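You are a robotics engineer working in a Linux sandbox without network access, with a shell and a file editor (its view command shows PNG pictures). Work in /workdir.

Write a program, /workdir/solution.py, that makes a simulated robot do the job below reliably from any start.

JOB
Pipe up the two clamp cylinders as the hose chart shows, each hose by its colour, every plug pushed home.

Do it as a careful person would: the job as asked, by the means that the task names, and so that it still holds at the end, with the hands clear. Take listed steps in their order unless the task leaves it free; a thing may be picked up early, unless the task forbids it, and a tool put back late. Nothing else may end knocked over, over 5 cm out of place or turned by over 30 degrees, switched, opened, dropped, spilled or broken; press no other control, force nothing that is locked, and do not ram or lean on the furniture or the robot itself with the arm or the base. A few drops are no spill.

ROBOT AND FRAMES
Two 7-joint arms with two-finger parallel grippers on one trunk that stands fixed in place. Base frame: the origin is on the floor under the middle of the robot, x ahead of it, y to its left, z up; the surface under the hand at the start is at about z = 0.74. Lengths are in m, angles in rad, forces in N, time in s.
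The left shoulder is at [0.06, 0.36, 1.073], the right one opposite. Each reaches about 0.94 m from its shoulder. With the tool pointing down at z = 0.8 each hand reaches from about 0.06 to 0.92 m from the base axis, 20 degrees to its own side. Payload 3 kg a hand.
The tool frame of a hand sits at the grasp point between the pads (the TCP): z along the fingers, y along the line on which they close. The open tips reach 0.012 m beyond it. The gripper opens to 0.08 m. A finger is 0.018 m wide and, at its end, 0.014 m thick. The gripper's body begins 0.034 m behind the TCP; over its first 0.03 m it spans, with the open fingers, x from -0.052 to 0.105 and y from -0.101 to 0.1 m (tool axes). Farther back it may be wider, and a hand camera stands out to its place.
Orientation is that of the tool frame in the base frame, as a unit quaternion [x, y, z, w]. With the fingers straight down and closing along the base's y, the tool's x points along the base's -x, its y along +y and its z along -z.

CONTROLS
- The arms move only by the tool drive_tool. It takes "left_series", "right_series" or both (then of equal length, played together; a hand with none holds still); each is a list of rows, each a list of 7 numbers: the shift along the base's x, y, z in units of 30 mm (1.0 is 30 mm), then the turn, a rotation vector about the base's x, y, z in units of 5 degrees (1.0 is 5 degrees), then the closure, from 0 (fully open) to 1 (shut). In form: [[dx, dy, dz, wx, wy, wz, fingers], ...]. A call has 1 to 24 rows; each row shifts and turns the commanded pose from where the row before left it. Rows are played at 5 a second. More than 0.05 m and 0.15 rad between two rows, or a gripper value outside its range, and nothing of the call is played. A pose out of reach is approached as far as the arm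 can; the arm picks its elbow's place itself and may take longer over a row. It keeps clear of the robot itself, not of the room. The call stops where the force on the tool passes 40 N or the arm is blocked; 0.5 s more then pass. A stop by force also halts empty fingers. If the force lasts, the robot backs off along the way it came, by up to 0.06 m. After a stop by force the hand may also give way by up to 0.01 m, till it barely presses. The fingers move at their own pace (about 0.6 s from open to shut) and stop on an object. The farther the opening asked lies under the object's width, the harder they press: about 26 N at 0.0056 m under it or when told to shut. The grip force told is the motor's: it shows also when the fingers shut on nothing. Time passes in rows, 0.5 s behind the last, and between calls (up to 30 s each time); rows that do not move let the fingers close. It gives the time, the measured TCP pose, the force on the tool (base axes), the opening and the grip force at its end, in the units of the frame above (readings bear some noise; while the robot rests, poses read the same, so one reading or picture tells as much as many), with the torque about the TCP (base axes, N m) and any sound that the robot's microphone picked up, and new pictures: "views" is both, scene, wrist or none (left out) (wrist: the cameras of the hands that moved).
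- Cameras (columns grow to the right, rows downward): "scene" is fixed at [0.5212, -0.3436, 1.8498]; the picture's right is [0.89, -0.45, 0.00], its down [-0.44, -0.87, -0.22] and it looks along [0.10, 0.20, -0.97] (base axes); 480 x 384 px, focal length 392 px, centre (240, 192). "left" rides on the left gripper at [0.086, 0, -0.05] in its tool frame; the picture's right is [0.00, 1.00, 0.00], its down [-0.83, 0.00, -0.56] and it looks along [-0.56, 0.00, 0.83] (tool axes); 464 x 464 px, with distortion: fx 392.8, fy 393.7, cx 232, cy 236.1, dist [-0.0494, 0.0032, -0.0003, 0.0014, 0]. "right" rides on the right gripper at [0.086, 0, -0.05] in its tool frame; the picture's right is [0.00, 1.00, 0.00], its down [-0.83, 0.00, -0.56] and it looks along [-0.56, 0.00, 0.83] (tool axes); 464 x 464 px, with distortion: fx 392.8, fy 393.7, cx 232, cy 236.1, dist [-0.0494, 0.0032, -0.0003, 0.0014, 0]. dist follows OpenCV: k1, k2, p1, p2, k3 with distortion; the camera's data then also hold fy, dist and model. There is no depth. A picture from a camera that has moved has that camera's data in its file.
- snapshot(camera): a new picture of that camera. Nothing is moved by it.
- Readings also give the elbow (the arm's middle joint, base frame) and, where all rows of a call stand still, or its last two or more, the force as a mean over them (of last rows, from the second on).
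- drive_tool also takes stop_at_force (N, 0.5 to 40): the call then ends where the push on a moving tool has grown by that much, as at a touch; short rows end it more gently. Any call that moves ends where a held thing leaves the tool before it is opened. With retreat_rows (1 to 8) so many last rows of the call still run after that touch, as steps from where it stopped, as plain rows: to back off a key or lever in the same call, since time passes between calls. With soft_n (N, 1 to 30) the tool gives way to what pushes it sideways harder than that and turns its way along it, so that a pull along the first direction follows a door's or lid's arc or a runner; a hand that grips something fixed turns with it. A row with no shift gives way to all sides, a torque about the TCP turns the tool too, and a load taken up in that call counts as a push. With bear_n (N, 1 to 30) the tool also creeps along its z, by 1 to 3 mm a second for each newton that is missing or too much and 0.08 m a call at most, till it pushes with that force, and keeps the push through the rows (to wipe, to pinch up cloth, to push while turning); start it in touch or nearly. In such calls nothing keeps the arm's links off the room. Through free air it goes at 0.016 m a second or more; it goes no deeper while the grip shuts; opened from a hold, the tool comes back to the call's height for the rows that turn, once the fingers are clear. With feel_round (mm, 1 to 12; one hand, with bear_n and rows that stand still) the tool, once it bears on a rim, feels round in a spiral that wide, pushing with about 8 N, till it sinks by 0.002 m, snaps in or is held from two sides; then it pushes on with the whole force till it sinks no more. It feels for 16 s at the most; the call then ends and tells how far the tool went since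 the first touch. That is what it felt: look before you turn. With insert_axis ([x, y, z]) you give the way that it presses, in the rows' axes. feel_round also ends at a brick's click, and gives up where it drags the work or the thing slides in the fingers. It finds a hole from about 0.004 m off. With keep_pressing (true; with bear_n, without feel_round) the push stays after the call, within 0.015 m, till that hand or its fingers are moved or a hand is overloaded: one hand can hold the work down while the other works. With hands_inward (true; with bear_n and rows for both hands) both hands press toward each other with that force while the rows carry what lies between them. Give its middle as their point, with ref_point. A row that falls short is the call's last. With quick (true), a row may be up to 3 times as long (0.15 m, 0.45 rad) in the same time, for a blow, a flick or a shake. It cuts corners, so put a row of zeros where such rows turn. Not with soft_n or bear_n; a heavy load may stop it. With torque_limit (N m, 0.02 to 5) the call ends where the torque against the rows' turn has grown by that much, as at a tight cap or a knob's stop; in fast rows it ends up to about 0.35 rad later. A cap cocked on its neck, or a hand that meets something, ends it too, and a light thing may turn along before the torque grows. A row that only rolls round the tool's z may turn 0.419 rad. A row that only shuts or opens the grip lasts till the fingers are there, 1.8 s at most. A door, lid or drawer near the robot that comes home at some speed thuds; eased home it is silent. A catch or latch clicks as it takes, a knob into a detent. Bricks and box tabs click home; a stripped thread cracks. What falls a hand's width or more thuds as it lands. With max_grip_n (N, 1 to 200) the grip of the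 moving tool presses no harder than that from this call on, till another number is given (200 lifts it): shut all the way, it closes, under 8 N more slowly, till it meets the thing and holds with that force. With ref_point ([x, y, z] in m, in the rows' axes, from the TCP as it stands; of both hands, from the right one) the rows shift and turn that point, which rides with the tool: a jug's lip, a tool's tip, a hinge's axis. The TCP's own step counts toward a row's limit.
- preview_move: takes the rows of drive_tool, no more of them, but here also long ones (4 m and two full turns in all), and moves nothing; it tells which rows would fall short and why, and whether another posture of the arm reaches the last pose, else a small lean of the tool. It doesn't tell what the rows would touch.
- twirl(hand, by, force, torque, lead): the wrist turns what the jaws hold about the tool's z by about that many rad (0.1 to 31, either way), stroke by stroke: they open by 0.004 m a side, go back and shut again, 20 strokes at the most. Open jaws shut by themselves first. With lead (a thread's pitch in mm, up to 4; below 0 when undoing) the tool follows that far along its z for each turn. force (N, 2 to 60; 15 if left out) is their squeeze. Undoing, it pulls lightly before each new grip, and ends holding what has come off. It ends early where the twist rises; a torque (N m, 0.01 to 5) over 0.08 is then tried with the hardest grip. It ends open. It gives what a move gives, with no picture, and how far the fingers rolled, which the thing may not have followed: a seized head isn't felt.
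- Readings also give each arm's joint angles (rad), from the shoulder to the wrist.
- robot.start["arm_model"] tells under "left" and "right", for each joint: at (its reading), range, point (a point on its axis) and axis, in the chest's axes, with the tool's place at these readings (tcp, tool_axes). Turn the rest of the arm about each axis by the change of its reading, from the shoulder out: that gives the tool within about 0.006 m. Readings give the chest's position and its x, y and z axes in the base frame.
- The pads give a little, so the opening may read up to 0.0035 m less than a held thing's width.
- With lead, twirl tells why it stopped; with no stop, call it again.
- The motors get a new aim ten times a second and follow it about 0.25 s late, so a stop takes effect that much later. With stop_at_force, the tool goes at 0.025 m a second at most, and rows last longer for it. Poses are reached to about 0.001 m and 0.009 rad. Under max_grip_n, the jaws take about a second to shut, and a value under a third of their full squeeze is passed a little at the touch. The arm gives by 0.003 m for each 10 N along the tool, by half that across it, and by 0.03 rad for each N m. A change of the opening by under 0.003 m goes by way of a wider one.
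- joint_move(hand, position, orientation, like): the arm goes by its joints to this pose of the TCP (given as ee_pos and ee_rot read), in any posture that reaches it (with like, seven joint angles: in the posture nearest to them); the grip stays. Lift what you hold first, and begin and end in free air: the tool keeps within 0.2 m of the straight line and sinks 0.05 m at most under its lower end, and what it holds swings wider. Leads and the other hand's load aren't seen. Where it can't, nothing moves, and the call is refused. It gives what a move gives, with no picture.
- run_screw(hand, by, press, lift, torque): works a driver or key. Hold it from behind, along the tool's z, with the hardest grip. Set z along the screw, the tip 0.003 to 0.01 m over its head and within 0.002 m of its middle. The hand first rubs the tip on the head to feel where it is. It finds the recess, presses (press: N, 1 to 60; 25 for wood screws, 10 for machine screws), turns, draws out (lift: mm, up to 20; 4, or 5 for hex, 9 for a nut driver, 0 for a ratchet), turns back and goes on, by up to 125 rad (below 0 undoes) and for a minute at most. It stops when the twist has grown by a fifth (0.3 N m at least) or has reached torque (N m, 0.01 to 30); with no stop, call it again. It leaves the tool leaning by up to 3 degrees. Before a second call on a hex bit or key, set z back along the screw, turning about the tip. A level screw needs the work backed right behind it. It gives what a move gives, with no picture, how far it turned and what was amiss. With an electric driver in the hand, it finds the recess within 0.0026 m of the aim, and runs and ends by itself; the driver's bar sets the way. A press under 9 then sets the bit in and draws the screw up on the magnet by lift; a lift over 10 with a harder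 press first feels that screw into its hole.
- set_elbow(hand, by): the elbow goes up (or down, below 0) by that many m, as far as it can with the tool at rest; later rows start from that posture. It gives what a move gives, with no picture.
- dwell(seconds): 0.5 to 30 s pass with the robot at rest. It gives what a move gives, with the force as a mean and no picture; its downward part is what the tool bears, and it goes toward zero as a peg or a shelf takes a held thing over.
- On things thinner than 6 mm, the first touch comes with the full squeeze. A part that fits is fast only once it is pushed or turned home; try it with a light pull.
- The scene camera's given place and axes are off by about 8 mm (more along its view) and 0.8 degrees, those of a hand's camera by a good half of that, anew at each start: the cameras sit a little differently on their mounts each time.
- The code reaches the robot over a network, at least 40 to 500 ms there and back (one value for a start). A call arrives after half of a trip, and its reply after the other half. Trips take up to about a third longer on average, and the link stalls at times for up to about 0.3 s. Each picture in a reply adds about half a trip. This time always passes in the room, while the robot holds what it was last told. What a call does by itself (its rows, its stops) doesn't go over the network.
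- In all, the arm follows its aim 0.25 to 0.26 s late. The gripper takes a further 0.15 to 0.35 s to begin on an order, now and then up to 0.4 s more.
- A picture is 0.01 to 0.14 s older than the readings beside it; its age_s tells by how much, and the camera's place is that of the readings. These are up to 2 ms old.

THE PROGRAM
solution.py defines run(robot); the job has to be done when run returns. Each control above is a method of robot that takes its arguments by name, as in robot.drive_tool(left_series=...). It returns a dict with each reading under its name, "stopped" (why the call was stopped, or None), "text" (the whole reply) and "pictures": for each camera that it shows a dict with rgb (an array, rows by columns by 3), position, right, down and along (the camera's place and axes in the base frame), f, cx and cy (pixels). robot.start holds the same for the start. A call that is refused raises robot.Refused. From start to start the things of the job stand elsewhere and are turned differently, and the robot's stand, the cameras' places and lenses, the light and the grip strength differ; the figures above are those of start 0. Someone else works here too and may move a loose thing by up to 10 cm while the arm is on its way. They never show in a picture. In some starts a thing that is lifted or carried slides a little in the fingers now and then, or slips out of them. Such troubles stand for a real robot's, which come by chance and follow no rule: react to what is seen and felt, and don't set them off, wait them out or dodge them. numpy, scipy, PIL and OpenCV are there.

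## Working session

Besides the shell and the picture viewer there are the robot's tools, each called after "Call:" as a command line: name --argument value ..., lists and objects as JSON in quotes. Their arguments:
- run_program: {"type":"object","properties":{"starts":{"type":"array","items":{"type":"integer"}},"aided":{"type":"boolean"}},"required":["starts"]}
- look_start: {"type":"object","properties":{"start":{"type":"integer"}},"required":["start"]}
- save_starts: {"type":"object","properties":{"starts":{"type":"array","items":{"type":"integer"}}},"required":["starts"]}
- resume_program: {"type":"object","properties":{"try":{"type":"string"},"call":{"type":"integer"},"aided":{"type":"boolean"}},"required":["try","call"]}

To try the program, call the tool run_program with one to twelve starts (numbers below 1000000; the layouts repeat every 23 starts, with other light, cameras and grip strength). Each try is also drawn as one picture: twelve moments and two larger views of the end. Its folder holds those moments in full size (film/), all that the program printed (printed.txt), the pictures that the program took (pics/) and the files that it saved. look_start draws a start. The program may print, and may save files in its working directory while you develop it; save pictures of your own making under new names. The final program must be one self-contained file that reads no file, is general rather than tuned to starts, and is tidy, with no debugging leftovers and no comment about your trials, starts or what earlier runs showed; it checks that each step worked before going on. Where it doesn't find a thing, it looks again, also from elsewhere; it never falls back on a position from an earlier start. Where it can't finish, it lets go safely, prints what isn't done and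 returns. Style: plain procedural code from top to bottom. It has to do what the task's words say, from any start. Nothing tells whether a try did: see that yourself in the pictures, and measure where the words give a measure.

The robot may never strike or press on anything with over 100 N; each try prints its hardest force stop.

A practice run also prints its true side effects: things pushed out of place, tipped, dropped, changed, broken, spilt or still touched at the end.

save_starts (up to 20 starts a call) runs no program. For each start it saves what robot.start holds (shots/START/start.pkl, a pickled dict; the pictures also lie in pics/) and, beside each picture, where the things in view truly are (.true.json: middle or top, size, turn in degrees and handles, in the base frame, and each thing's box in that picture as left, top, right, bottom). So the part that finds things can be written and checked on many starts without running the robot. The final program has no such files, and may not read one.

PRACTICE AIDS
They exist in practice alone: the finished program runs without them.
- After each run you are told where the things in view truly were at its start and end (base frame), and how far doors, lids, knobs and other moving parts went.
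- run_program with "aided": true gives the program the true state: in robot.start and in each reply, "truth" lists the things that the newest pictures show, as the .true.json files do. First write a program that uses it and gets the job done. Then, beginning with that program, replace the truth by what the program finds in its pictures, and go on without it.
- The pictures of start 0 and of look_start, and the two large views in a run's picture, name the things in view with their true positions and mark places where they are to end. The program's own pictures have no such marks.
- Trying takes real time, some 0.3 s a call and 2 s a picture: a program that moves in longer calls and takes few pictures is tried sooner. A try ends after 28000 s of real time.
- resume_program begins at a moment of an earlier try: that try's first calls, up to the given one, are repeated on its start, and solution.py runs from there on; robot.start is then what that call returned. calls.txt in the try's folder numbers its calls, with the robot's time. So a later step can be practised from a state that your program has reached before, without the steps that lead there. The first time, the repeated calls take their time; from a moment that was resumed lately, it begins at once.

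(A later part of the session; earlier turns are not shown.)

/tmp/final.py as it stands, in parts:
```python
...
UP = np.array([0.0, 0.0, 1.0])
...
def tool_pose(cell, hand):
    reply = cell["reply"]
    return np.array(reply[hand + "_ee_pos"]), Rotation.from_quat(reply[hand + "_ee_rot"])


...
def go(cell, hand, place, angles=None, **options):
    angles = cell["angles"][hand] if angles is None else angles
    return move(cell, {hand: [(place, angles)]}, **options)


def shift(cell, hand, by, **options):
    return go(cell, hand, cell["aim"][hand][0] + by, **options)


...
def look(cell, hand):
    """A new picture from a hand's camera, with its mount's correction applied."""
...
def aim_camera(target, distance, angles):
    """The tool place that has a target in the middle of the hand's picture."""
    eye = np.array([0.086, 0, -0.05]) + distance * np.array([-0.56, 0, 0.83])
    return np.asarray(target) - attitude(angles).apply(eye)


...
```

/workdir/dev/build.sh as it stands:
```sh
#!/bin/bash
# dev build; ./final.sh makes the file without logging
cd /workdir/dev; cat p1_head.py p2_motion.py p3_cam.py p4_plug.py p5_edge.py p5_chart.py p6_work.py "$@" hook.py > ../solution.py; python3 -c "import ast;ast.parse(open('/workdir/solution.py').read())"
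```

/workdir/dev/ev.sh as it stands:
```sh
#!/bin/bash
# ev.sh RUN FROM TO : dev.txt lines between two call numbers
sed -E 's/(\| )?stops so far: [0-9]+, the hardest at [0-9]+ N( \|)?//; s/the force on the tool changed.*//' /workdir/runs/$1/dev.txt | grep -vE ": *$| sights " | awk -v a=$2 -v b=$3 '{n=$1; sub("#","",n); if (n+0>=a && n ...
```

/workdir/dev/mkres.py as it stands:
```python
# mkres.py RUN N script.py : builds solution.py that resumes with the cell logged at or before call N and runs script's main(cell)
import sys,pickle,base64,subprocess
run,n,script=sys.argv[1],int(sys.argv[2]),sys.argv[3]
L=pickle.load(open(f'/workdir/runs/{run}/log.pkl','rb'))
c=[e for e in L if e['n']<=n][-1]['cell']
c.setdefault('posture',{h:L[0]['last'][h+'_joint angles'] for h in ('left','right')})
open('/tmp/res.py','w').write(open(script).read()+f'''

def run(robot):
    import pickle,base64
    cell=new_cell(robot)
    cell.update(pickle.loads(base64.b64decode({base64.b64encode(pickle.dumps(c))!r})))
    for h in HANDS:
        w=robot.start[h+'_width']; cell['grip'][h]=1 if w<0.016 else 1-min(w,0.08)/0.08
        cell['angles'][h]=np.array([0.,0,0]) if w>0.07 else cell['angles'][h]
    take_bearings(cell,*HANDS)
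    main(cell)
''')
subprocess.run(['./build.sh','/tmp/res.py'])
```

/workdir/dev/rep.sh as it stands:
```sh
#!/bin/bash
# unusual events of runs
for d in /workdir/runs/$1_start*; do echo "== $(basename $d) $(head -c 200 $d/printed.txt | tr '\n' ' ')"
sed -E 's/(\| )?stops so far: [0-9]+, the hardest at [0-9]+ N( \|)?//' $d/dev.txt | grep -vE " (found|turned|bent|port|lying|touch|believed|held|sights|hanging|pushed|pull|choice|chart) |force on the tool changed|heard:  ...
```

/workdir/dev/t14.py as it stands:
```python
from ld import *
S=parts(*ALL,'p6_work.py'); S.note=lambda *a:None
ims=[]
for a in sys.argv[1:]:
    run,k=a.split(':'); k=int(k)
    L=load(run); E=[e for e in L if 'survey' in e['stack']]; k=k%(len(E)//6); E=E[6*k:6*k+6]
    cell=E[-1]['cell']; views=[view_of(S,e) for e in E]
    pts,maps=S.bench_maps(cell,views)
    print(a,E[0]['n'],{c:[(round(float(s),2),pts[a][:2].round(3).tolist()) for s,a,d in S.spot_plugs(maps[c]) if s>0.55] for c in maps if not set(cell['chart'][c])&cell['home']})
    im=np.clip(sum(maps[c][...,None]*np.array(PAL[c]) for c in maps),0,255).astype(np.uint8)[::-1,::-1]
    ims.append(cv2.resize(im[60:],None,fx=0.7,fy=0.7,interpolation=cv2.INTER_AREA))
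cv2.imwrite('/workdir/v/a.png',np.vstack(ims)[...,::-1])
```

Call:
run_program --starts '[6900,6902,6903,6908,6909,6910,6912,6913,6914,6917,6918,6921]'

```text
start 6900: the program ran to its end; ended at 759 s after 435 calls; force stops 0; side effects: none; picture: runs/026_start6900/film.png
truly, at the start (base frame, m): blue hose middle [0.74, 0.148, 0.749]; blue plug middle [0.888, 0.245, 0.747], turned -76.0 degrees; blue plug middle [0.653, -0.008, 0.747], turned 165.0 degrees; yellow hose middle [0.693, -0.386, 0.743]; yellow plug middle [0.726, -0.204, 0.747], turned -11.0 degrees; yellow plug middle [0.652, -0.567, 0.747], turned 169.0 degrees; green hose middle [0.607, 0.201, 0.743]; green plug middle [0.614, 0.386, 0.747], turned -4.0 degrees; green plug middle [0.59, 0.017, 0.747], turned 176.0 degrees; white hose middle [0.649, -0.181, 0.743]; white plug middle [0.626, 0.003, 0.747], turned 7.0 degrees; white plug middle [0.669, -0.365, 0.747], turned -173.0 degrees; red hose middle [0.684, 0.19, 0.743]; red plug middle [0.655, 0.373, 0.747], turned 4.0 degrees; red plug middle [0.706, 0.007, 0.747], turned -173.0 degrees
truly, at the end (base frame, m): blue hose middle [0.656, 0.032, 0.763]; blue plug middle [0.752, 0.068, 0.785], turned -92.0 degrees; blue plug middle [0.751, -0.01, 0.785], turned -92.0 degrees; yellow hose middle [0.659, 0.031, 0.769]; yellow plug middle [0.752, 0.112, 0.785], turned -90.0 degrees; yellow plug middle [0.752, -0.045, 0.785], turned -91.0 degrees; green hose middle [0.66, -0.145, 0.761]; green plug middle [0.752, -0.08, 0.785], turned -90.0 degrees; green plug middle [0.752, -0.208, 0.785], turned -90.0 degrees; white hose middle [0.66, -0.185, 0.762]; white plug middle [0.75, -0.115, 0.786], turned -89.0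 degrees; white plug middle [0.752, -0.252, 0.785], turned -90.0 degrees; red hose middle [0.667, -0.252, 0.771]; red plug middle [0.752, -0.15, 0.785], turned -90.0 degrees; red plug middle [0.752, -0.355, 0.785], turned -90.0 degrees
All five hoses are fitted as the chart shows.
real s 1314 pics 119

start 6902: the program ran to its end; ended at 936 s after 494 calls; force stops 0; side effects: none; picture: runs/026_start6902/film.png
truly, at the start (base frame, m): blue hose middle [0.709, 0.173, 0.744]; blue plug middle [0.753, 0.351, 0.747], turned -8.0 degrees; blue plug middle [0.642, 0.002, 0.747], turned 166.0 degrees; yellow hose middle [0.643, -0.271, 0.744]; yellow plug middle [0.647, -0.085, 0.747], turned -2.0 degrees; yellow plug middle [0.633, -0.455, 0.747], turned 178.0 degrees; green hose middle [0.634, 0.225, 0.743]; green plug middle [0.658, 0.408, 0.747], turned -9.0 degrees; green plug middle [0.599, 0.043, 0.747], turned 171.0 degrees; white hose middle [0.658, -0.194, 0.743]; white plug middle [0.594, -0.02, 0.747], turned 20.0 degrees; white plug middle [0.719, -0.369, 0.747], turned -160.0 degrees; red hose middle [0.698, 0.125, 0.743]; red plug middle [0.685, 0.309, 0.747], turned -1.0 degrees; red plug middle [0.699, -0.06, 0.747], turned 178.0 degrees
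truly, at the end (base frame, m): blue hose middle [0.656, 0.08, 0.763]; blue plug middle [0.752, 0.118, 0.784], turned -91.0 degrees; blue plug middle [0.752, 0.04, 0.785], turned -90.0 degrees; yellow hose middle [0.664, 0.085, 0.762]; yellow plug middle [0.752, 0.162, 0.785], turned 90.0 degrees; yellow plug middle [0.752, 0.005, 0.785], turned 91.0 degrees; green hose middle [0.66, -0.093, 0.76]; green plug middle [0.752, -0.03, 0.785], turned -90.0 degrees; green plug middle [0.752, -0.158, 0.785], turned -89.0 degrees; white hose middle [0.668, -0.158, 0.761]; white plug middle [0.751, -0.066, 0.785], turned -88.0 degrees; white plug middle [0.751, -0.202, 0.784], turned -91.0 degrees; red hose middle [0.667, -0.202, 0.768]; red plug middle [0.752, -0.1, 0.784], turned -90.0 degrees; red plug middle [0.752, -0.305, 0.786], turned -90.0 degrees
All five hoses are fitted as the chart shows.
real s 1671 pics 134

start 6903: the program ran to its end; ended at 674 s after 391 calls; force stops 0; side effects: none; picture: runs/026_start6903/film.png
truly, at the start (base frame, m): blue hose middle [0.648, 0.202, 0.743]; blue plug middle [0.641, 0.388, 0.747], turned 1.0 degrees; blue plug middle [0.645, 0.017, 0.747], turned -179.0 degrees; yellow hose middle [0.689, -0.285, 0.743]; yellow plug middle [0.728, -0.105, 0.747], turned -8.0 degrees; yellow plug middle [0.631, -0.46, 0.747], turned 166.0 degrees; green hose middle [0.597, 0.197, 0.743]; green plug middle [0.595, 0.382, 0.747], turned -1.0 degrees; white hose middle [0.692, -0.292, 0.744]; white plug middle [0.662, -0.111, 0.747], turned 7.0 degrees; white plug middle [0.691, -0.475, 0.747], turned 171.0 degrees; red hose middle [0.619, 0.091, 0.743]; red plug middle [0.634, 0.276, 0.747], turned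 -6.0 degrees; red plug middle [0.597, -0.092, 0.747], turned 174.0 degrees
truly, at the end (base frame, m): blue hose middle [0.658, 0.093, 0.763]; blue plug middle [0.752, 0.118, 0.785], turned -90.0 degrees; blue plug middle [0.752, 0.04, 0.785], turned -91.0 degrees; yellow hose middle [0.661, 0.083, 0.765]; yellow plug middle [0.752, 0.162, 0.785], turned -90.0 degrees; yellow plug middle [0.752, 0.005, 0.784], turned -90.0 degrees; green hose middle [0.66, -0.094, 0.761]; green plug middle [0.752, -0.03, 0.785], turned -90.0 degrees; green plug middle [0.752, -0.158, 0.785], turned -90.0 degrees; white hose middle [0.66, -0.135, 0.762]; white plug middle [0.752, -0.065, 0.786], turned -89.0 degrees; white plug middle [0.752, -0.202, 0.784], turned -90.0 degrees; red hose middle [0.668, -0.2, 0.769]; red plug middle [0.752, -0.1, 0.785], turned -90.0 degrees; red plug middle [0.752, -0.305, 0.786], turned -90.0 degrees
All five hoses are fitted as the chart shows.
real s 1281 pics 105

start 6908: the program ran to its end; ended at 735 s after 393 calls; force stops 0; side effects: none; picture: runs/026_start6908/film.png
truly, at the start (base frame, m): blue hose middle [0.732, 0.274, 0.744]; blue plug middle [0.772, 0.454, 0.747], turned -12.0 degrees; blue plug middle [0.678, 0.098, 0.747], turned 170.0 degrees; yellow hose middle [0.707, -0.275, 0.745]; yellow plug middle [0.738, -0.094, 0.747], turned -21.0 degrees; yellow plug middle [0.702, -0.46, 0.747], turned -178.0 degrees; green hose middle [0.612, 0.173, 0.743]; green plug middle [0.583, 0.356, 0.747], turned 7.0 degrees; green plug middle [0.63, -0.011, 0.747], turned -173.0 degrees; white hose middle [0.723, -0.311, 0.743]; white plug middle [0.682, -0.132, 0.747], turned 0.0 degrees; white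 plug middle [0.795, -0.481, 0.747], turned -154.0 degrees; red hose middle [0.719, 0.216, 0.743]; red plug middle [0.733, 0.4, 0.747], turned -10.0 degrees; red plug middle [0.705, 0.032, 0.747], turned 176.0 degrees
truly, at the end (base frame, m): blue hose middle [0.655, 0.081, 0.765]; blue plug middle [0.752, 0.118, 0.785], turned -90.0 degrees; blue plug middle [0.752, 0.04, 0.785], turned -90.0 degrees; yellow hose middle [0.662, 0.086, 0.763]; yellow plug middle [0.752, 0.162, 0.786], turned -89.0 degrees; yellow plug middle [0.752, 0.005, 0.785], turned -90.0 degrees; green hose middle [0.66, -0.094, 0.76]; green plug middle [0.752, -0.03, 0.785], turned -90.0 degrees; green plug middle [0.752, -0.158, 0.785], turned -90.0 degrees; white hose middle [0.66, -0.134, 0.763]; white plug middle [0.752, -0.065, 0.786], turned -89.0 degrees; white plug middle [0.752, -0.202, 0.785], turned -90.0 degrees; red hose middle [0.67, -0.203, 0.765]; red plug middle [0.752, -0.1, 0.785], turned -75.0 degrees; red plug middle [0.752, -0.305, 0.785], turned -105.0 degrees
All five hoses are fitted as the chart shows.
real s 1298 pics 105

start 6909: the program ran to its end; ended at 748 s after 411 calls; force stops 0; side effects: none; picture: runs/026_start6909/film.png
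truly, at the start (base frame, m): blue hose middle [0.706, 0.226, 0.745]; blue plug middle [0.787, 0.384, 0.747], turned -22.0 degrees; blue plug middle [0.562, 0.132, 0.748], turned 102.0 degrees; yellow hose middle [0.719, -0.263, 0.743]; yellow plug middle [0.716, -0.078, 0.747], turned 0.0 degrees; yellow plug middle [0.713, -0.448, 0.747], turned 180.0 degrees; green hose middle [0.649, 0.276, 0.743]; green plug middle [0.703, 0.453, 0.747], turned -19.0 degrees; green plug middle [0.585, 0.102, 0.747], turned 162.0 degrees; white hose middle [0.656, -0.193, 0.743]; white plug middle [0.605, -0.015, 0.747], turned 15.0 degrees; white plug middle [0.703, -0.372, 0.747], turned -165.0 degrees; red hose middle [0.7, 0.136, 0.746]; red plug middle [0.827, 0.245, 0.757], turned -76.0 degrees; red plug middle [0.664, -0.034, 0.747], turned -176.0 degrees
truly, at the end (base frame, m): blue hose middle [0.657, 0.08, 0.762]; blue plug middle [0.752, 0.118, 0.785], turned -89.0 degrees; blue plug middle [0.752, 0.04, 0.785], turned -90.0 degrees; yellow hose middle [0.661, 0.083, 0.766]; yellow plug middle [0.752, 0.162, 0.785], turned -90.0 degrees; yellow plug middle [0.752, 0.005, 0.785], turned -90.0 degrees; green hose middle [0.66, -0.094, 0.762]; green plug middle [0.752, -0.03, 0.785], turned -89.0 degrees; green plug middle [0.752, -0.158, 0.785], turned -90.0 degrees; white hose middle [0.66, -0.134, 0.762]; white plug middle [0.752, -0.065, 0.785], turned -89.0 degrees; white plug middle [0.752, -0.202, 0.785], turned -90.0 degrees; red hose middle [0.671, -0.202, 0.761]; red plug middle [0.752, -0.1, 0.785], turned -90.0 degrees; red plug middle [0.752, -0.305, 0.785], turned -91.0 degrees
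All five hoses are fitted as the chart shows.
real s 1343 pics 111

start 6910: the program ran to its end; ended at 775 s after 400 calls; force stops 0; side effects: none; picture: runs/026_start6910/film.png
truly, at the start (base frame, m): blue hose middle [0.657, 0.32, 0.744]; blue plug middle [0.649, 0.505, 0.747], turned -4.0 degrees; blue plug middle [0.653, 0.135, 0.747], turned -180.0 degrees; yellow hose middle [0.709, -0.246, 0.743]; yellow plug middle [0.723, -0.061, 0.747], turned -6.0 degrees; yellow plug middle [0.686, -0.43, 0.747], turned 174.0 degrees; green hose middle [0.652, 0.383, 0.743]; green plug middle [0.692, 0.564, 0.747], turned -12.0 degrees; green plug middle [0.608, 0.203, 0.747], turned 169.0 degrees; white hose middle [0.673, -0.096, 0.744]; white plug middle [0.608, 0.077, 0.747], turned 20.0 degrees; white plug middle [0.736, -0.27, 0.747], turned -157.0 degrees; red hose middle [0.75, 0.297, 0.743]; red plug middle [0.765, 0.482, 0.747], turned -6.0 degrees; red plug middle [0.727, 0.113, 0.747], turned 174.0 degrees
truly, at the end (base frame, m): blue hose middle [0.655, 0.179, 0.764]; blue plug middle [0.752, 0.218, 0.785], turned -90.0 degrees; blue plug middle [0.752, 0.14, 0.785], turned -91.0 degrees; yellow hose middle [0.662, 0.187, 0.76]; yellow plug middle [0.752, 0.262, 0.785], turned -90.0 degrees; yellow plug middle [0.752, 0.105, 0.784], turned -89.0 degrees; green hose middle [0.66, 0.007, 0.762]; green plug middle [0.752, 0.07, 0.785], turned -90.0 degrees; green plug middle [0.752, -0.058, 0.785], turned -90.0 degrees; white hose middle [0.661, -0.034, 0.762]; white plug middle [0.752, 0.035, 0.785], turned -90.0 degrees; white plug middle [0.752, -0.102, 0.786], turned -90.0 degrees; red hose middle [0.667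, -0.101, 0.77]; red plug middle [0.752, 0.0, 0.785], turned -89.0 degrees; red plug middle [0.752, -0.205, 0.785], turned -90.0 degrees
All five hoses are fitted as the chart shows.
real s 1366 pics 107

start 6912: the program ran to its end; ended at 742 s after 390 calls; force stops 0; side effects: none; picture: runs/026_start6912/film.png
truly, at the start (base frame, m): blue hose middle [0.585, 0.064, 0.743]; blue plug middle [0.574, 0.249, 0.747], turned 2.0 degrees; blue plug middle [0.584, -0.122, 0.747], turned -178.0 degrees; yellow hose middle [0.612, -0.262, 0.743]; yellow plug middle [0.645, -0.08, 0.747], turned -13.0 degrees; yellow plug middle [0.598, -0.446, 0.747], turned -179.0 degrees; green hose middle [0.64, 0.251, 0.743]; green plug middle [0.664, 0.435, 0.747], turned -9.0 degrees; green plug middle [0.605, 0.069, 0.747], turned 171.0 degrees; white hose middle [0.641, -0.204, 0.744]; white plug middle [0.597, -0.026, 0.747], turned 6.0 degrees; white plug middle [0.661, -0.386, 0.747], turned 176.0 degrees; red hose middle [0.701, 0.189, 0.743]; red plug middle [0.709, 0.374, 0.747], turned -4.0 degrees; red plug middle [0.686, 0.004, 0.747], turned 176.0 degrees
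truly, at the end (base frame, m): blue hose middle [0.656, 0.08, 0.762]; blue plug middle [0.752, 0.118, 0.785], turned -90.0 degrees; blue plug middle [0.752, 0.04, 0.785], turned -90.0 degrees; yellow hose middle [0.662, 0.084, 0.762]; yellow plug middle [0.752, 0.162, 0.785], turned -90.0 degrees; yellow plug middle [0.752, 0.005, 0.785], turned -91.0 degrees; green hose middle [0.661, -0.097, 0.76]; green plug middle [0.752, -0.03, 0.785], turned -91.0 degrees; green plug middle [0.752, -0.158, 0.785], turned -90.0 degrees; white hose middle [0.661, -0.137, 0.762]; white plug middle [0.752, -0.065, 0.785], turned -90.0 degrees; white plug middle [0.752, -0.202, 0.785], turned -90.0 degrees; red hose middle [0.668, -0.201, 0.768]; red plug middle [0.752, -0.1, 0.785], turned -90.0 degrees; red plug middle [0.752, -0.305, 0.785], turned -90.0 degrees
All five hoses are fitted as the chart shows.
real s 1356 pics 105

start 6913: the program ran to its end; ended at 809 s after 410 calls; force stops 0; side effects: none; picture: runs/026_start6913/film.png
truly, at the start (base frame, m): blue hose middle [0.717, 0.166, 0.744]; blue plug middle [0.775, 0.342, 0.747], turned -19.0 degrees; blue plug middle [0.649, -0.006, 0.747], turned 166.0 degrees; yellow hose middle [0.685, -0.253, 0.743]; yellow plug middle [0.663, -0.069, 0.747], turned 5.0 degrees; yellow plug middle [0.698, -0.438, 0.747], turned -175.0 degrees; green hose middle [0.585, 0.138, 0.743]; green plug middle [0.579, 0.323, 0.747], turned 0.0 degrees; green plug middle [0.581, -0.047, 0.747], turned -180.0 degrees; white hose middle [0.634, -0.3, 0.743]; white plug middle [0.623, -0.115, 0.747], turned 3.0 degrees; white plug middle [0.641, -0.485, 0.747], turned -177.0 degrees; red hose middle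 [0.702, 0.189, 0.743]; red plug middle [0.684, 0.374, 0.747], turned 4.0 degrees; red plug middle [0.712, 0.004, 0.747], turned -175.0 degrees
truly, at the end (base frame, m): blue hose middle [0.656, 0.034, 0.763]; blue plug middle [0.752, 0.068, 0.785], turned -90.0 degrees; blue plug middle [0.752, -0.01, 0.785], turned -91.0 degrees; yellow hose middle [0.66, 0.033, 0.769]; yellow plug middle [0.752, 0.112, 0.785], turned -90.0 degrees; yellow plug middle [0.752, -0.045, 0.785], turned -90.0 degrees; green hose middle [0.66, -0.143, 0.76]; green plug middle [0.752, -0.08, 0.785], turned -90.0 degrees; green plug middle [0.752, -0.208, 0.785], turned -90.0 degrees; white hose middle [0.661, -0.184, 0.762]; white plug middle [0.752, -0.115, 0.785], turned -91.0 degrees; white plug middle [0.752, -0.252, 0.785], turned -90.0 degrees; red hose middle [0.668, -0.252, 0.768]; red plug middle [0.752, -0.15, 0.785], turned -90.0 degrees; red plug middle [0.752, -0.355, 0.785], turned -91.0 degrees
All five hoses are fitted as the chart shows.
real s 1352 pics 111

start 6914: the program ran to its end; ended at 724 s after 390 calls; force stops 0; side effects: none; picture: runs/026_start6914/film.png
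truly, at the start (base frame, m): blue hose middle [0.67, 0.223, 0.743]; blue plug middle [0.662, 0.408, 0.747], turned 1.0 degrees; blue plug middle [0.667, 0.038, 0.747], turned -179.0 degrees; yellow hose middle [0.591, -0.251, 0.743]; yellow plug middle [0.595, -0.066, 0.747], turned -2.0 degrees; yellow plug middle [0.579, -0.436, 0.747], turned 177.0 degrees; green hose middle [0.607, 0.186, 0.743]; green plug middle [0.581, 0.369, 0.747], turned 6.0 degrees; green plug middle [0.623, 0.001, 0.747], turned -174.0 degrees; white hose middle [0.727, -0.318, 0.743]; white plug middle [0.668, -0.143, 0.747], turned 18.0 degrees; white plug middle [0.783, -0.495, 0.747], turned -162.0 degrees; red hose middle [0.71, 0.233, 0.743]; red plug middle [0.707, 0.418, 0.747], turned 0.0 degrees; red plug middle [0.705, 0.048, 0.747], turned 180.0 degrees
truly, at the end (base frame, m): blue hose middle [0.656, 0.08, 0.763]; blue plug middle [0.752, 0.118, 0.785], turned -90.0 degrees; blue plug middle [0.752, 0.04, 0.786], turned -91.0 degrees; yellow hose middle [0.66, 0.082, 0.768]; yellow plug middle [0.752, 0.162, 0.785], turned -89.0 degrees; yellow plug middle [0.752, 0.005, 0.785], turned -90.0 degrees; green hose middle [0.66, -0.094, 0.76]; green plug middle [0.752, -0.03, 0.785], turned -90.0 degrees; green plug middle [0.752, -0.158, 0.785], turned -90.0 degrees; white hose middle [0.66, -0.136, 0.763]; white plug middle [0.752, -0.065, 0.785], turned -89.0 degrees; white plug middle [0.752, -0.202, 0.785], turned -90.0 degrees; red hose middle [0.669, -0.202, 0.765]; red plug middle [0.752, -0.1, 0.785], turned -90.0 degrees; red plug middle [0.752, -0.305, 0.786], turned -90.0 degrees
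All five hoses are fitted as the chart shows.
real s 1288 pics 105

start 6917: the program ran to its end; ended at 738 s after 389 calls; force stops 0; side effects: none; picture: runs/026_start6917/film.png
truly, at the start (base frame, m): blue hose middle [0.652, 0.237, 0.743]; blue plug middle [0.653, 0.422, 0.747], turned -2.0 degrees; blue plug middle [0.64, 0.052, 0.747], turned 178.0 degrees; yellow hose middle [0.725, -0.257, 0.743]; yellow plug middle [0.714, -0.072, 0.747], turned 2.0 degrees; yellow plug middle [0.728, -0.443, 0.747], turned -178.0 degrees; green hose middle [0.61, 0.258, 0.743]; green plug middle [0.602, 0.443, 0.747], turned 1.0 degrees; green plug middle [0.607, 0.072, 0.747], turned -179.0 degrees; white hose middle [0.62, -0.199, 0.743]; white plug middle [0.588, -0.016, 0.747], turned 9.0 degrees; white plug middle [0.647, -0.382, 0.747], turned -171.0 degrees; red hose middle [0.682, 0.071, 0.743]; red plug middle [0.715, 0.253, 0.747], turned -11.0 degrees; red plug middle [0.642, -0.11, 0.747], turned 169.0 degrees
truly, at the end (base frame, m): blue hose middle [0.657, 0.083, 0.761]; blue plug middle [0.752, 0.118, 0.785], turned -90.0 degrees; blue plug middle [0.752, 0.04, 0.785], turned -90.0 degrees; yellow hose middle [0.66, 0.081, 0.766]; yellow plug middle [0.752, 0.162, 0.785], turned -89.0 degrees; yellow plug middle [0.752, 0.005, 0.785], turned -90.0 degrees; green hose middle [0.66, -0.095, 0.762]; green plug middle [0.751, -0.03, 0.785], turned -90.0 degrees; green plug middle [0.752, -0.158, 0.785], turned -90.0 degrees; white hose middle [0.66, -0.137, 0.762]; white plug middle [0.752, -0.065, 0.785], turned -90.0 degrees; white plug middle [0.752, -0.202, 0.784], turned -90.0 degrees; red hose middle [0.671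, -0.203, 0.761]; red plug middle [0.752, -0.1, 0.785], turned -90.0 degrees; red plug middle [0.752, -0.305, 0.785], turned -91.0 degrees
All five hoses are fitted as the chart shows.
real s 1338 pics 105

start 6918: the program ran to its end; ended at 1382 s after 615 calls; force stops 0; side effects: none; picture: runs/026_start6918/film.png
truly, at the start (base frame, m): blue hose middle [0.693, 0.068, 0.744]; blue plug middle [0.666, 0.252, 0.747], turned 8.0 degrees; blue plug middle [0.735, -0.112, 0.747], turned -157.0 degrees; yellow hose middle [0.694, -0.227, 0.744]; yellow plug middle [0.735, -0.046, 0.747], turned -12.0 degrees; yellow plug middle [0.648, -0.406, 0.747], turned 168.0 degrees; green hose middle [0.633, 0.246, 0.743]; green plug middle [0.628, 0.431, 0.747], turned 0.0 degrees; green plug middle [0.627, 0.061, 0.747], turned 180.0 degrees; white hose middle [0.71, -0.241, 0.743]; white plug middle [0.664, -0.064, 0.747], turned 12.0 degrees; white plug middle [0.707, -0.42, 0.747], turned 162.0 degrees; red hose middle [0.73, 0.198, 0.743]; red plug middle [0.735, 0.383, 0.747], turned -3.0 degrees; red plug middle [0.717, 0.013, 0.747], turned 178.0 degrees
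truly, at the end (base frame, m): blue hose middle [0.656, 0.08, 0.762]; blue plug middle [0.752, 0.118, 0.785], turned -90.0 degrees; blue plug middle [0.752, 0.04, 0.785], turned -90.0 degrees; yellow hose middle [0.666, 0.098, 0.769]; yellow plug middle [0.752, 0.162, 0.785], turned 89.0 degrees; yellow plug middle [0.752, 0.005, 0.785], turned 90.0 degrees; green hose middle [0.661, -0.096, 0.759]; green plug middle [0.752, -0.03, 0.785], turned -90.0 degrees; green plug middle [0.752, -0.158, 0.785], turned -90.0 degrees; white hose middle [0.661, -0.133, 0.762]; white plug middle [0.752, -0.065, 0.785], turned -90.0 degrees; white plug middle [0.752, -0.202, 0.785], turned -90.0 degrees; red hose middle [0.676, -0.204, 0.766]; red plug middle [0.751, -0.305, 0.784], turned 93.0 degrees; red plug middle [0.752, -0.101, 0.784], turned 97.0 degrees
All five hoses are fitted as the chart shows.
real s 1937 pics 179

start 6921: the program ran to its end; ended at 697 s after 388 calls; force stops 0; side effects: none; picture: runs/026_start6921/film.png
truly, at the start (base frame, m): blue hose middle [0.669, 0.223, 0.744]; blue plug middle [0.661, 0.408, 0.747], turned 1.0 degrees; blue plug middle [0.669, 0.037, 0.747], turned -177.0 degrees; yellow hose middle [0.619, -0.239, 0.743]; yellow plug middle [0.586, -0.057, 0.747], turned 9.0 degrees; yellow plug middle [0.644, -0.423, 0.747], turned -171.0 degrees; green hose middle [0.61, 0.236, 0.743]; green plug middle [0.599, 0.421, 0.747], turned 2.0 degrees; green plug middle [0.611, 0.051, 0.747], turned -178.0 degrees; white hose middle [0.701, -0.283, 0.743]; white plug middle [0.705, -0.098, 0.747], turned -2.0 degrees; white plug middle [0.693, -0.468, 0.747], turned 178.0 degrees; red hose middle [0.681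, 0.163, 0.743]; red plug middle [0.723, 0.343, 0.747], turned -14.0 degrees; red plug middle [0.632, -0.016, 0.747], turned 165.0 degrees
truly, at the end (base frame, m): blue hose middle [0.656, 0.083, 0.763]; blue plug middle [0.752, 0.118, 0.785], turned -90.0 degrees; blue plug middle [0.751, 0.04, 0.785], turned -91.0 degrees; yellow hose middle [0.66, 0.082, 0.767]; yellow plug middle [0.752, 0.162, 0.785], turned -90.0 degrees; yellow plug middle [0.752, 0.005, 0.785], turned -91.0 degrees; green hose middle [0.66, -0.094, 0.761]; green plug middle [0.752, -0.03, 0.785], turned -90.0 degrees; green plug middle [0.752, -0.158, 0.785], turned -91.0 degrees; white hose middle [0.661, -0.136, 0.762]; white plug middle [0.752, -0.065, 0.785], turned -90.0 degrees; white plug middle [0.752, -0.202, 0.785], turned -90.0 degrees; red hose middle [0.668, -0.202, 0.769]; red plug middle [0.752, -0.1, 0.785], turned -90.0 degrees; red plug middle [0.752, -0.305, 0.786], turned -90.0 degrees
All five hoses are fitted as the chart shows.
real s 1235 pics 105
```

```bash
cd /workdir/dev; ./rep.sh 026 150 30 | sed 's/All five hoses are fitted as the chart shows.//'
```

```text
== 026_start6900  real s 1314 pics 119 
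   #5 t=8.0 drive_tool: left hand out of reach, approached as far as the arm can: row 6 (row 6: the arm is stretched; short by 0.011 m and 0.017 rad)
#61 t=94.8 FAILED white
#62 t=99.7 unwind left [1.216, -0.454, -1.388, 2.271, -0.531, 1.023, 0.143]
#75 t=118.1 NUDGE white [0.6676, -0.3617, 0.7472] [-0.0197, -0.0034, 0.0] 18
== 026_start6902  real s 1671 pics 134 
#109 t=206.1 unwind left [0.88, -0.124, -1.101, 2.281, -0.138, 0.915, -0.134]
#133 t=247.8 FAILED yellow
   #137 t=257.7 drive_tool: heard: pop, thud
#149 t=272.5 EMPTY AGAIN HEEL B
#186 t=332.9 NUDGE yellow [0.6584, -0.245, 0.7477] [-0.0498, 0.0043, -0.0] 18
#261 t=490.3 unwind right [1.035, -0.223, -1.241, 2.283, -0.262, 0.946, -0.044]
#407 t=766.8 NUDGE red [0.6813, 0.216, 0.7477] [-0.0697, 0.0061, 0.0] 18
#482 t=919.1 unwind left [0.805, -0.126, -1.031, 2.279, -0.136, 0.929, -0.147]
== 026_start6903  real s 1281 pics 105 
== 026_start6908  real s 1298 pics 105 
== 026_start6909  real s 1343 pics 111 
#53 t=71.6 NUDGE red [0.663, -0.0301, 0.747] [-0.0199, -0.0018, 0.0] 18
#265 t=487.6 unwind left [1.038, -0.216, -1.25, 2.285, -0.251, 0.944, -0.054]
== 026_start6910  real s 1366 pics 107 
#115 t=213.1 unwind left [0.826, -0.141, -1.049, 2.293, -0.152, 0.923, -0.127]
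== 026_start6912  real s 1356 pics 105 
== 026_start6913  real s 1352 pics 111 
   #5 t=9.9 drive_tool: left hand out of reach, approached as far as the arm can: row 6 (row 6: the arm is stretched; short by 0.006 m and 0.0 rad)
#255 t=492.0 NUDGE yellow [0.697, -0.4336, 0.7477] [-0.0498, -0.0044, 0.0] 18
#272 t=531.5 unwind left [0.604, -0.106, -0.831, 2.288, -0.093, 0.927, -0.171]
== 026_start6914  real s 1288 pics 105 
== 026_start6917  real s 1338 pics 105 
== 026_start6918  real s 1937 pics 179 
#126 t=250.2 NUDGE blue [0.667, 0.2472, 0.7474] [-0.0199, -0.0017, 0.0] 18
#280 t=590.8 NUDGE yellow [0.705, 0.1822, 0.7474] [-0.0689, 0.0121, 0.0] 18
#305 t=651.4 FAILED yellow
#306 t=656.4 unwind left [0.859, -0.138, -1.084, 2.285, -0.152, 0.925, -0.133]
#319 t=678.5 NUDGE yellow [0.638, 0.1942, 0.7474] [-0.0498, -0.0044, 0.0] 18
#345 t=738.0 FAILED yellow
#346 t=743.3 unwind left [1.285, -0.578, -1.421, 2.246, -0.654, 1.093, 0.227]
#359 t=765.7 NUDGE yellow [0.595, 0.1912, 0.7474] [0.0193, 0.0052, -0.0] 18
#377 t=805.2 NUDGE yellow [0.599, 0.1922, 0.7474] [0.0338, 0.0091, -0.0] 18
#395 t=847.0 NUDGE yellow [0.635, 0.1982, 0.7474] [-0.0199, -0.0017, 0.0] 18
#479 t=1040.0 NUDGE red [0.673, 0.2122, 0.7474] [-0.0317, -0.0148, 0.0] -40
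#498 t=1089.6 NUDGE red [0.672, 0.2112, 0.7474] [-0.0453, -0.0211, 0.0] 18
#524 t=1149.9 FAILED red
#536 t=1174.7 unwind left [0.719, -0.12, -0.944, 2.293, -0.119, 0.918, -0.147]
#554 t=1242.8 RETRY left
#603 t=1359.3 unwind left [1.637, 0.201, -1.902, 2.281, 0.243, 0.934, -0.415]
== 026_start6921  real s 1235 pics 105 
```

```bash
cd /workdir/dev && f() { ./ev.sh $1 $2 $3 400 | sed -E "s/[{}']//g; s/, 0\.74[0-9]*\]/]/; s/, -?0\.0\]/]/g" | grep -vE "NUDGE|pull|pushed|went since|held|believed|bent" | cut -c1-175; echo; }; f 026_start6902 120 186; f 026_start6900 57 62; f 026_start6918 55 282 | grep -E "choice"; f 026_start6918 296 346;  f 026_start6918 476 556; python3 t14.py 026_start6902:0 026_start6902:1 026_start6902:2 026_start6918:2 026_start6918:3 026_start6918:4 >/dev/null
```

```text
#122 t=222.4 choice  hand: right, plug: ([0.6573, -0.176], [0.0874, -0.9962]), push: [0.0, 0.0], cost: -7.424, risk: 3, colour: yellow, caught: True
#124 t=234.1 found 1 True
#126 t=235.4 lying right yellow q=0.51 c=[ 657.7 -176.2  747.7] a=[  5. -85.   0.]
#126 t=235.4 turned 0.0
#130 t=241.5 touch [0.0003, -0.0005]
#133 t=247.8 FAILED yellow
   #137 t=257.7 drive_tool: heard: pop, thud
#149 t=272.5 EMPTY AGAIN HEEL B
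#150 t=272.5 choice  hand: right, plug: ([0.5674, -0.3111], [0.0002, -1.0]), push: [0.0, 0.0], cost: -17.484, risk: 3, colour: white, caught: True
#152 t=282.8 found 1 True
#154 t=283.9 lying right white q=0.47 c=[ 567.3 -310.8  747.7] a=[ -2. -88.   2.]
#154 t=283.9 turned 0.0
#159 t=291.3 touch [-0.0003, -0.0, -0.0001]
#163 t=297.6 port HEEL B 0
#186 t=332.9 choice  hand: right, plug: ([0.6584, -0.245], [-0.0869, -0.9962]), push: [-0.0498, 0.0043], cost: -7.874, risk: 3, colour: yellow, caught: True

#57 t=89.9 lying left white q=0.50 c=[ 6.262e+02 -5.000e-01  7.472e+02] a=[-6. 83.  2.]
#57 t=89.9 turned 0.0
#61 t=94.8 touch [0.0004, -0.0009, 0.0141]
#61 t=94.8 FAILED white
#62 t=99.7 unwind left [1.216, -0.454, -1.388, 2.271, -0.531, 1.023, 0.143]

#59 t=112.8 choice  hand: left, plug: ([0.628, 0.4262], [-0.0002, 1.0]), push: [-0.0, -0.0], cost: 0.384, risk: 0, colour: green, caught: False
#126 t=250.2 choice  hand: left, plug: ([0.667, 0.2472], [-0.0873, 0.9962]), push: [-0.0199, -0.0017], cost: -1.256, risk: 1, colour: blue, caught: True
#144 t=292.0 choice  hand: right, plug: ([0.7101, -0.4188], [-0.087, -0.9962]), push: [0.0, -0.0], cost: -1.484, risk: 1, colour: white, caught: True
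#212 t=438.9 choice  hand: left, plug: ([0.65, 0.2322], [-0.1738, 0.9848]), push: [-0.0, -0.0], cost: 0.444, risk: 0, colour: blue, caught: True
#280 t=590.8 choice  hand: left, plug: ([0.705, 0.1822], [0.1735, 0.9848]), push: [-0.0689, 0.0121], cost: -4.374, risk: 3, colour: yellow, caught: True
#297 t=632.7 choice  hand: left, plug: ([0.638, 0.1932], [-0.0873, 0.9962]), push: [-0.0, -0.0], cost: -5.424, risk: 3, colour: yellow, caught: True
#299 t=642.3 found 1 True
#301 t=644.4 lying left yellow q=0.60 c=[638.7 192.9 747.4] a=[-7. 83. -1.]
#301 t=644.4 turned 0.0
#305 t=651.4 touch [0.0007, -0.0001, 0.0036]
#305 t=651.4 FAILED yellow
#306 t=656.4 unwind left [0.859, -0.138, -1.084, 2.285, -0.152, 0.925, -0.133]
#319 t=678.5 choice  hand: left, plug: ([0.638, 0.1942], [-0.0873, 0.9962]), push: [-0.0498, -0.0044], cost: -2.674, risk: 3, colour: yellow, caught: True
#322 t=691.8 touch [-0.0007, 0.001, 0.001]
#337 t=718.4 choice  hand: left, plug: ([0.594, 0.1902], [-0.1738, 0.9848]), push: [-0.0, -0.0], cost: -7.424, risk: 3, colour: yellow, caught: True
#339 t=729.6 found 1 True
#341 t=731.5 lying left yellow q=0.60 c=[594.3 189.5 747.4] a=[-14.  76.  -1.]
#341 t=731.5 turned 0.0
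#345 t=738.0 touch [0.0006, -0.0006, 0.0035]
#345 t=738.0 FAILED yellow
#346 t=743.3 unwind left [1.285, -0.578, -1.421, 2.246, -0.654, 1.093, 0.227]

#479 t=1040.0 choice  hand: left, plug: ([0.673, 0.2122], [-0.4228, 0.9062]), push: [-0.0317, -0.0148], cost: -7.65, risk: 3, colour: red, caught: True
#482 t=1059.5 touch [-0.0005, -0.0026, 0.0065]
#498 t=1089.6 choice  hand: left, plug: ([0.672, 0.2112], [-0.4228, 0.9062]), push: [-0.0453, -0.0211], cost: -8.425, risk: 3, colour: red, caught: True
#501 t=1102.3 touch [-0.0015, 0.0006, -0.0001]
#516 t=1129.8 choice  hand: left, plug: ([0.628, 0.0862], [-0.5734, -0.8192]), push: [0.0, -0.0], cost: -5.6646, risk: 3, colour: red, caught: True
#518 t=1140.9 found 1 True
#520 t=1142.8 lying left red q=0.56 c=[625.7  83.2 747.8] a=[-39. -51.  -5.]
#520 t=1142.8 turned 0.0
#524 t=1149.9 touch [0.0006, -0.0009, 0.0026]
#524 t=1149.9 FAILED red
#536 t=1174.7 unwind left [0.719, -0.12, -0.944, 2.293, -0.119, 0.918, -0.147]
#538 t=1176.9 choice  hand: left, plug: ([0.63, 0.0852], [-0.4225, -0.9064]), push: [0.0, -0.0], cost: -2.6566, risk: 3, colour: red, caught: True
#540 t=1188.3 found 1 True
#542 t=1190.3 lying left red q=0.57 c=[629.7  83.5 747.8] a=[-26. -64.  -5.]
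#542 t=1190.3 turned 4.0
#546 t=1197.3 touch [-0.0011, -0.0008, 0.0024]
#554 t=1242.8 RETRY left
```

View /workdir/v/a.png

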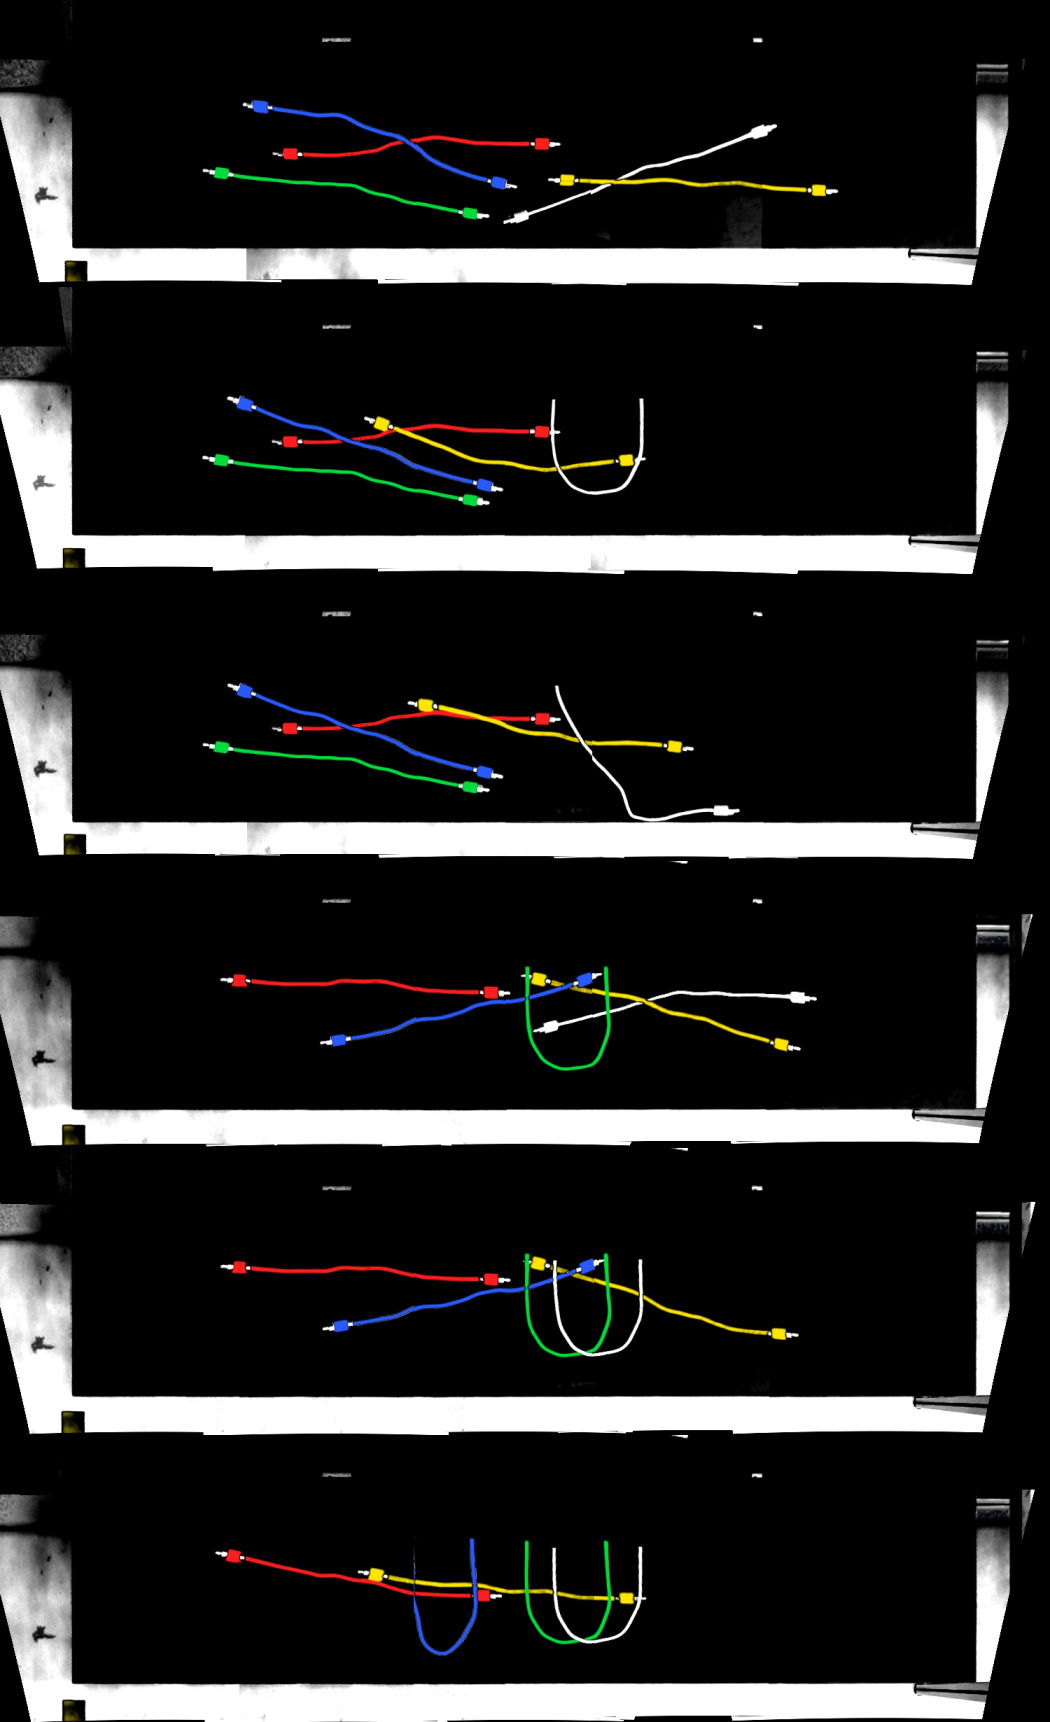

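```bash
cd /workdir/dev
cat > /tmp/s.py <<'E'
def main(cell):
    r=cell['robot']; hand='right'
    p=tool_pose(cell,hand)[0]; print(p,cell['angles'])
    ang=(-75,35,0)
    go(cell,'left',aim_camera(p+[0,0.08,0],0.27,ang),ang)
    for k in range(6):
        look(cell,'left')
        ok=shift(cell,hand,0.025*UP,stop_at_force=6)
        print(k,ok,np.round(cell['reply']['right_ee_pos'],3),cell['reply']['right_force'])
E
python3 mkres.py 026_start6902 135 /tmp/s.py; sed -n '130,138p' ../runs/026_start6902/calls.txt; grep -E "^ *#13[1-7] " ../runs/026_start6902/dev.txt | cut -c1-150
```

```text
130 241.5 s drive_tool
131 242.7 s drive_tool
132 244.0 s drive_tool
133 247.8 s drive_tool
134 250.9 s drive_tool
135 252.5 s drive_tool
136 253.5 s drive_tool
137 257.7 s drive_tool
138 259.3 s drive_tool
   #133 t=247.8 drive_tool: stopped in row 4 (right hand): the force on the tool changed by as much as was asked; the commanded pose now lies on the r
#133 t=247.8 FAILED yellow
   #134 t=250.9 drive_tool: stopped in row 12 (right hand): the force on the tool changed by as much as was asked; the commanded pose now lies on the 
   #137 t=257.7 drive_tool: heard: pop, thud
```

Call:
resume_program --try "026_start6902" --call 135

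```text
start 6902: the program ran to its end; ended at 282 s after 13 calls; force stops 0; side effects: none; picture: runs/027_start6902/film.png
truly, at the start (base frame, m): blue hose middle [0.709, 0.173, 0.744]; blue plug middle [0.753, 0.351, 0.747], turned -8.0 degrees; blue plug middle [0.642, 0.002, 0.747], turned 166.0 degrees; yellow hose middle [0.643, -0.271, 0.744]; yellow plug middle [0.647, -0.085, 0.747], turned -2.0 degrees; yellow plug middle [0.633, -0.455, 0.747], turned 178.0 degrees; green hose middle [0.634, 0.225, 0.743]; green plug middle [0.658, 0.408, 0.747], turned -9.0 degrees; green plug middle [0.599, 0.043, 0.747], turned 171.0 degrees; white hose middle [0.658, -0.194, 0.743]; white plug middle [0.594, -0.02, 0.747], turned 20.0 degrees; white plug middle [0.719, -0.369, 0.747], turned -160.0 degrees; red hose middle [0.698, 0.125, 0.743]; red plug middle [0.685, 0.309, 0.747], turned -1.0 degrees; red plug middle [0.699, -0.06, 0.747], turned 178.0 degrees
truly, at the end (base frame, m): blue hose middle [0.734, 0.219, 0.744]; blue plug middle [0.76, 0.398, 0.747], turned -2.0 degrees; blue plug middle [0.641, 0.068, 0.747], turned 134.0 degrees; yellow hose middle [0.604, -0.147, 0.745]; yellow plug middle [0.635, 0.034, 0.747], turned 166.0 degrees; yellow plug middle [0.605, -0.332, 0.747], turned 2.0 degrees; green hose middle [0.634, 0.225, 0.743]; green plug middle [0.659, 0.409, 0.747], turned -9.0 degrees; green plug middle [0.6, 0.043, 0.747], turned 170.0 degrees; white hose middle [0.661, -0.135, 0.761]; white plug middle [0.752, -0.065, 0.784], turned -89.0 degrees; white plug middle [0.752, -0.202, 0.785], turned -90.0 degrees; red hose middle [0.698, 0.125, 0.743]; red plug middle [0.685, 0.309, 0.747], turned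 -1.0 degrees; red plug middle [0.699, -0.06, 0.747], turned 178.0 degrees
[ 0.655  -0.6319  0.7905] {'left': array([-0.34342713,  0.34342713,  0.11562076]), 'right': array([-90.10185722,  18.07225672,  -0.64048055])}
0 True [ 0.654 -0.632  0.816] [-0.2, -0.5, 0.4]
1 True [ 0.654 -0.633  0.84 ] [0.5, -0.3, -0.6]
2 True [ 0.655 -0.632  0.865] [0.3, -0.7, -0.3]
3 True [ 0.655 -0.632  0.889] [0.1, -0.1, -0.1]
4 True [ 0.656 -0.632  0.914] [-0.2, -0.7, 0.6]
5 True [ 0.654 -0.631  0.94 ] [1.1, 0.4, 0.4]
real s 15 pics 6
```

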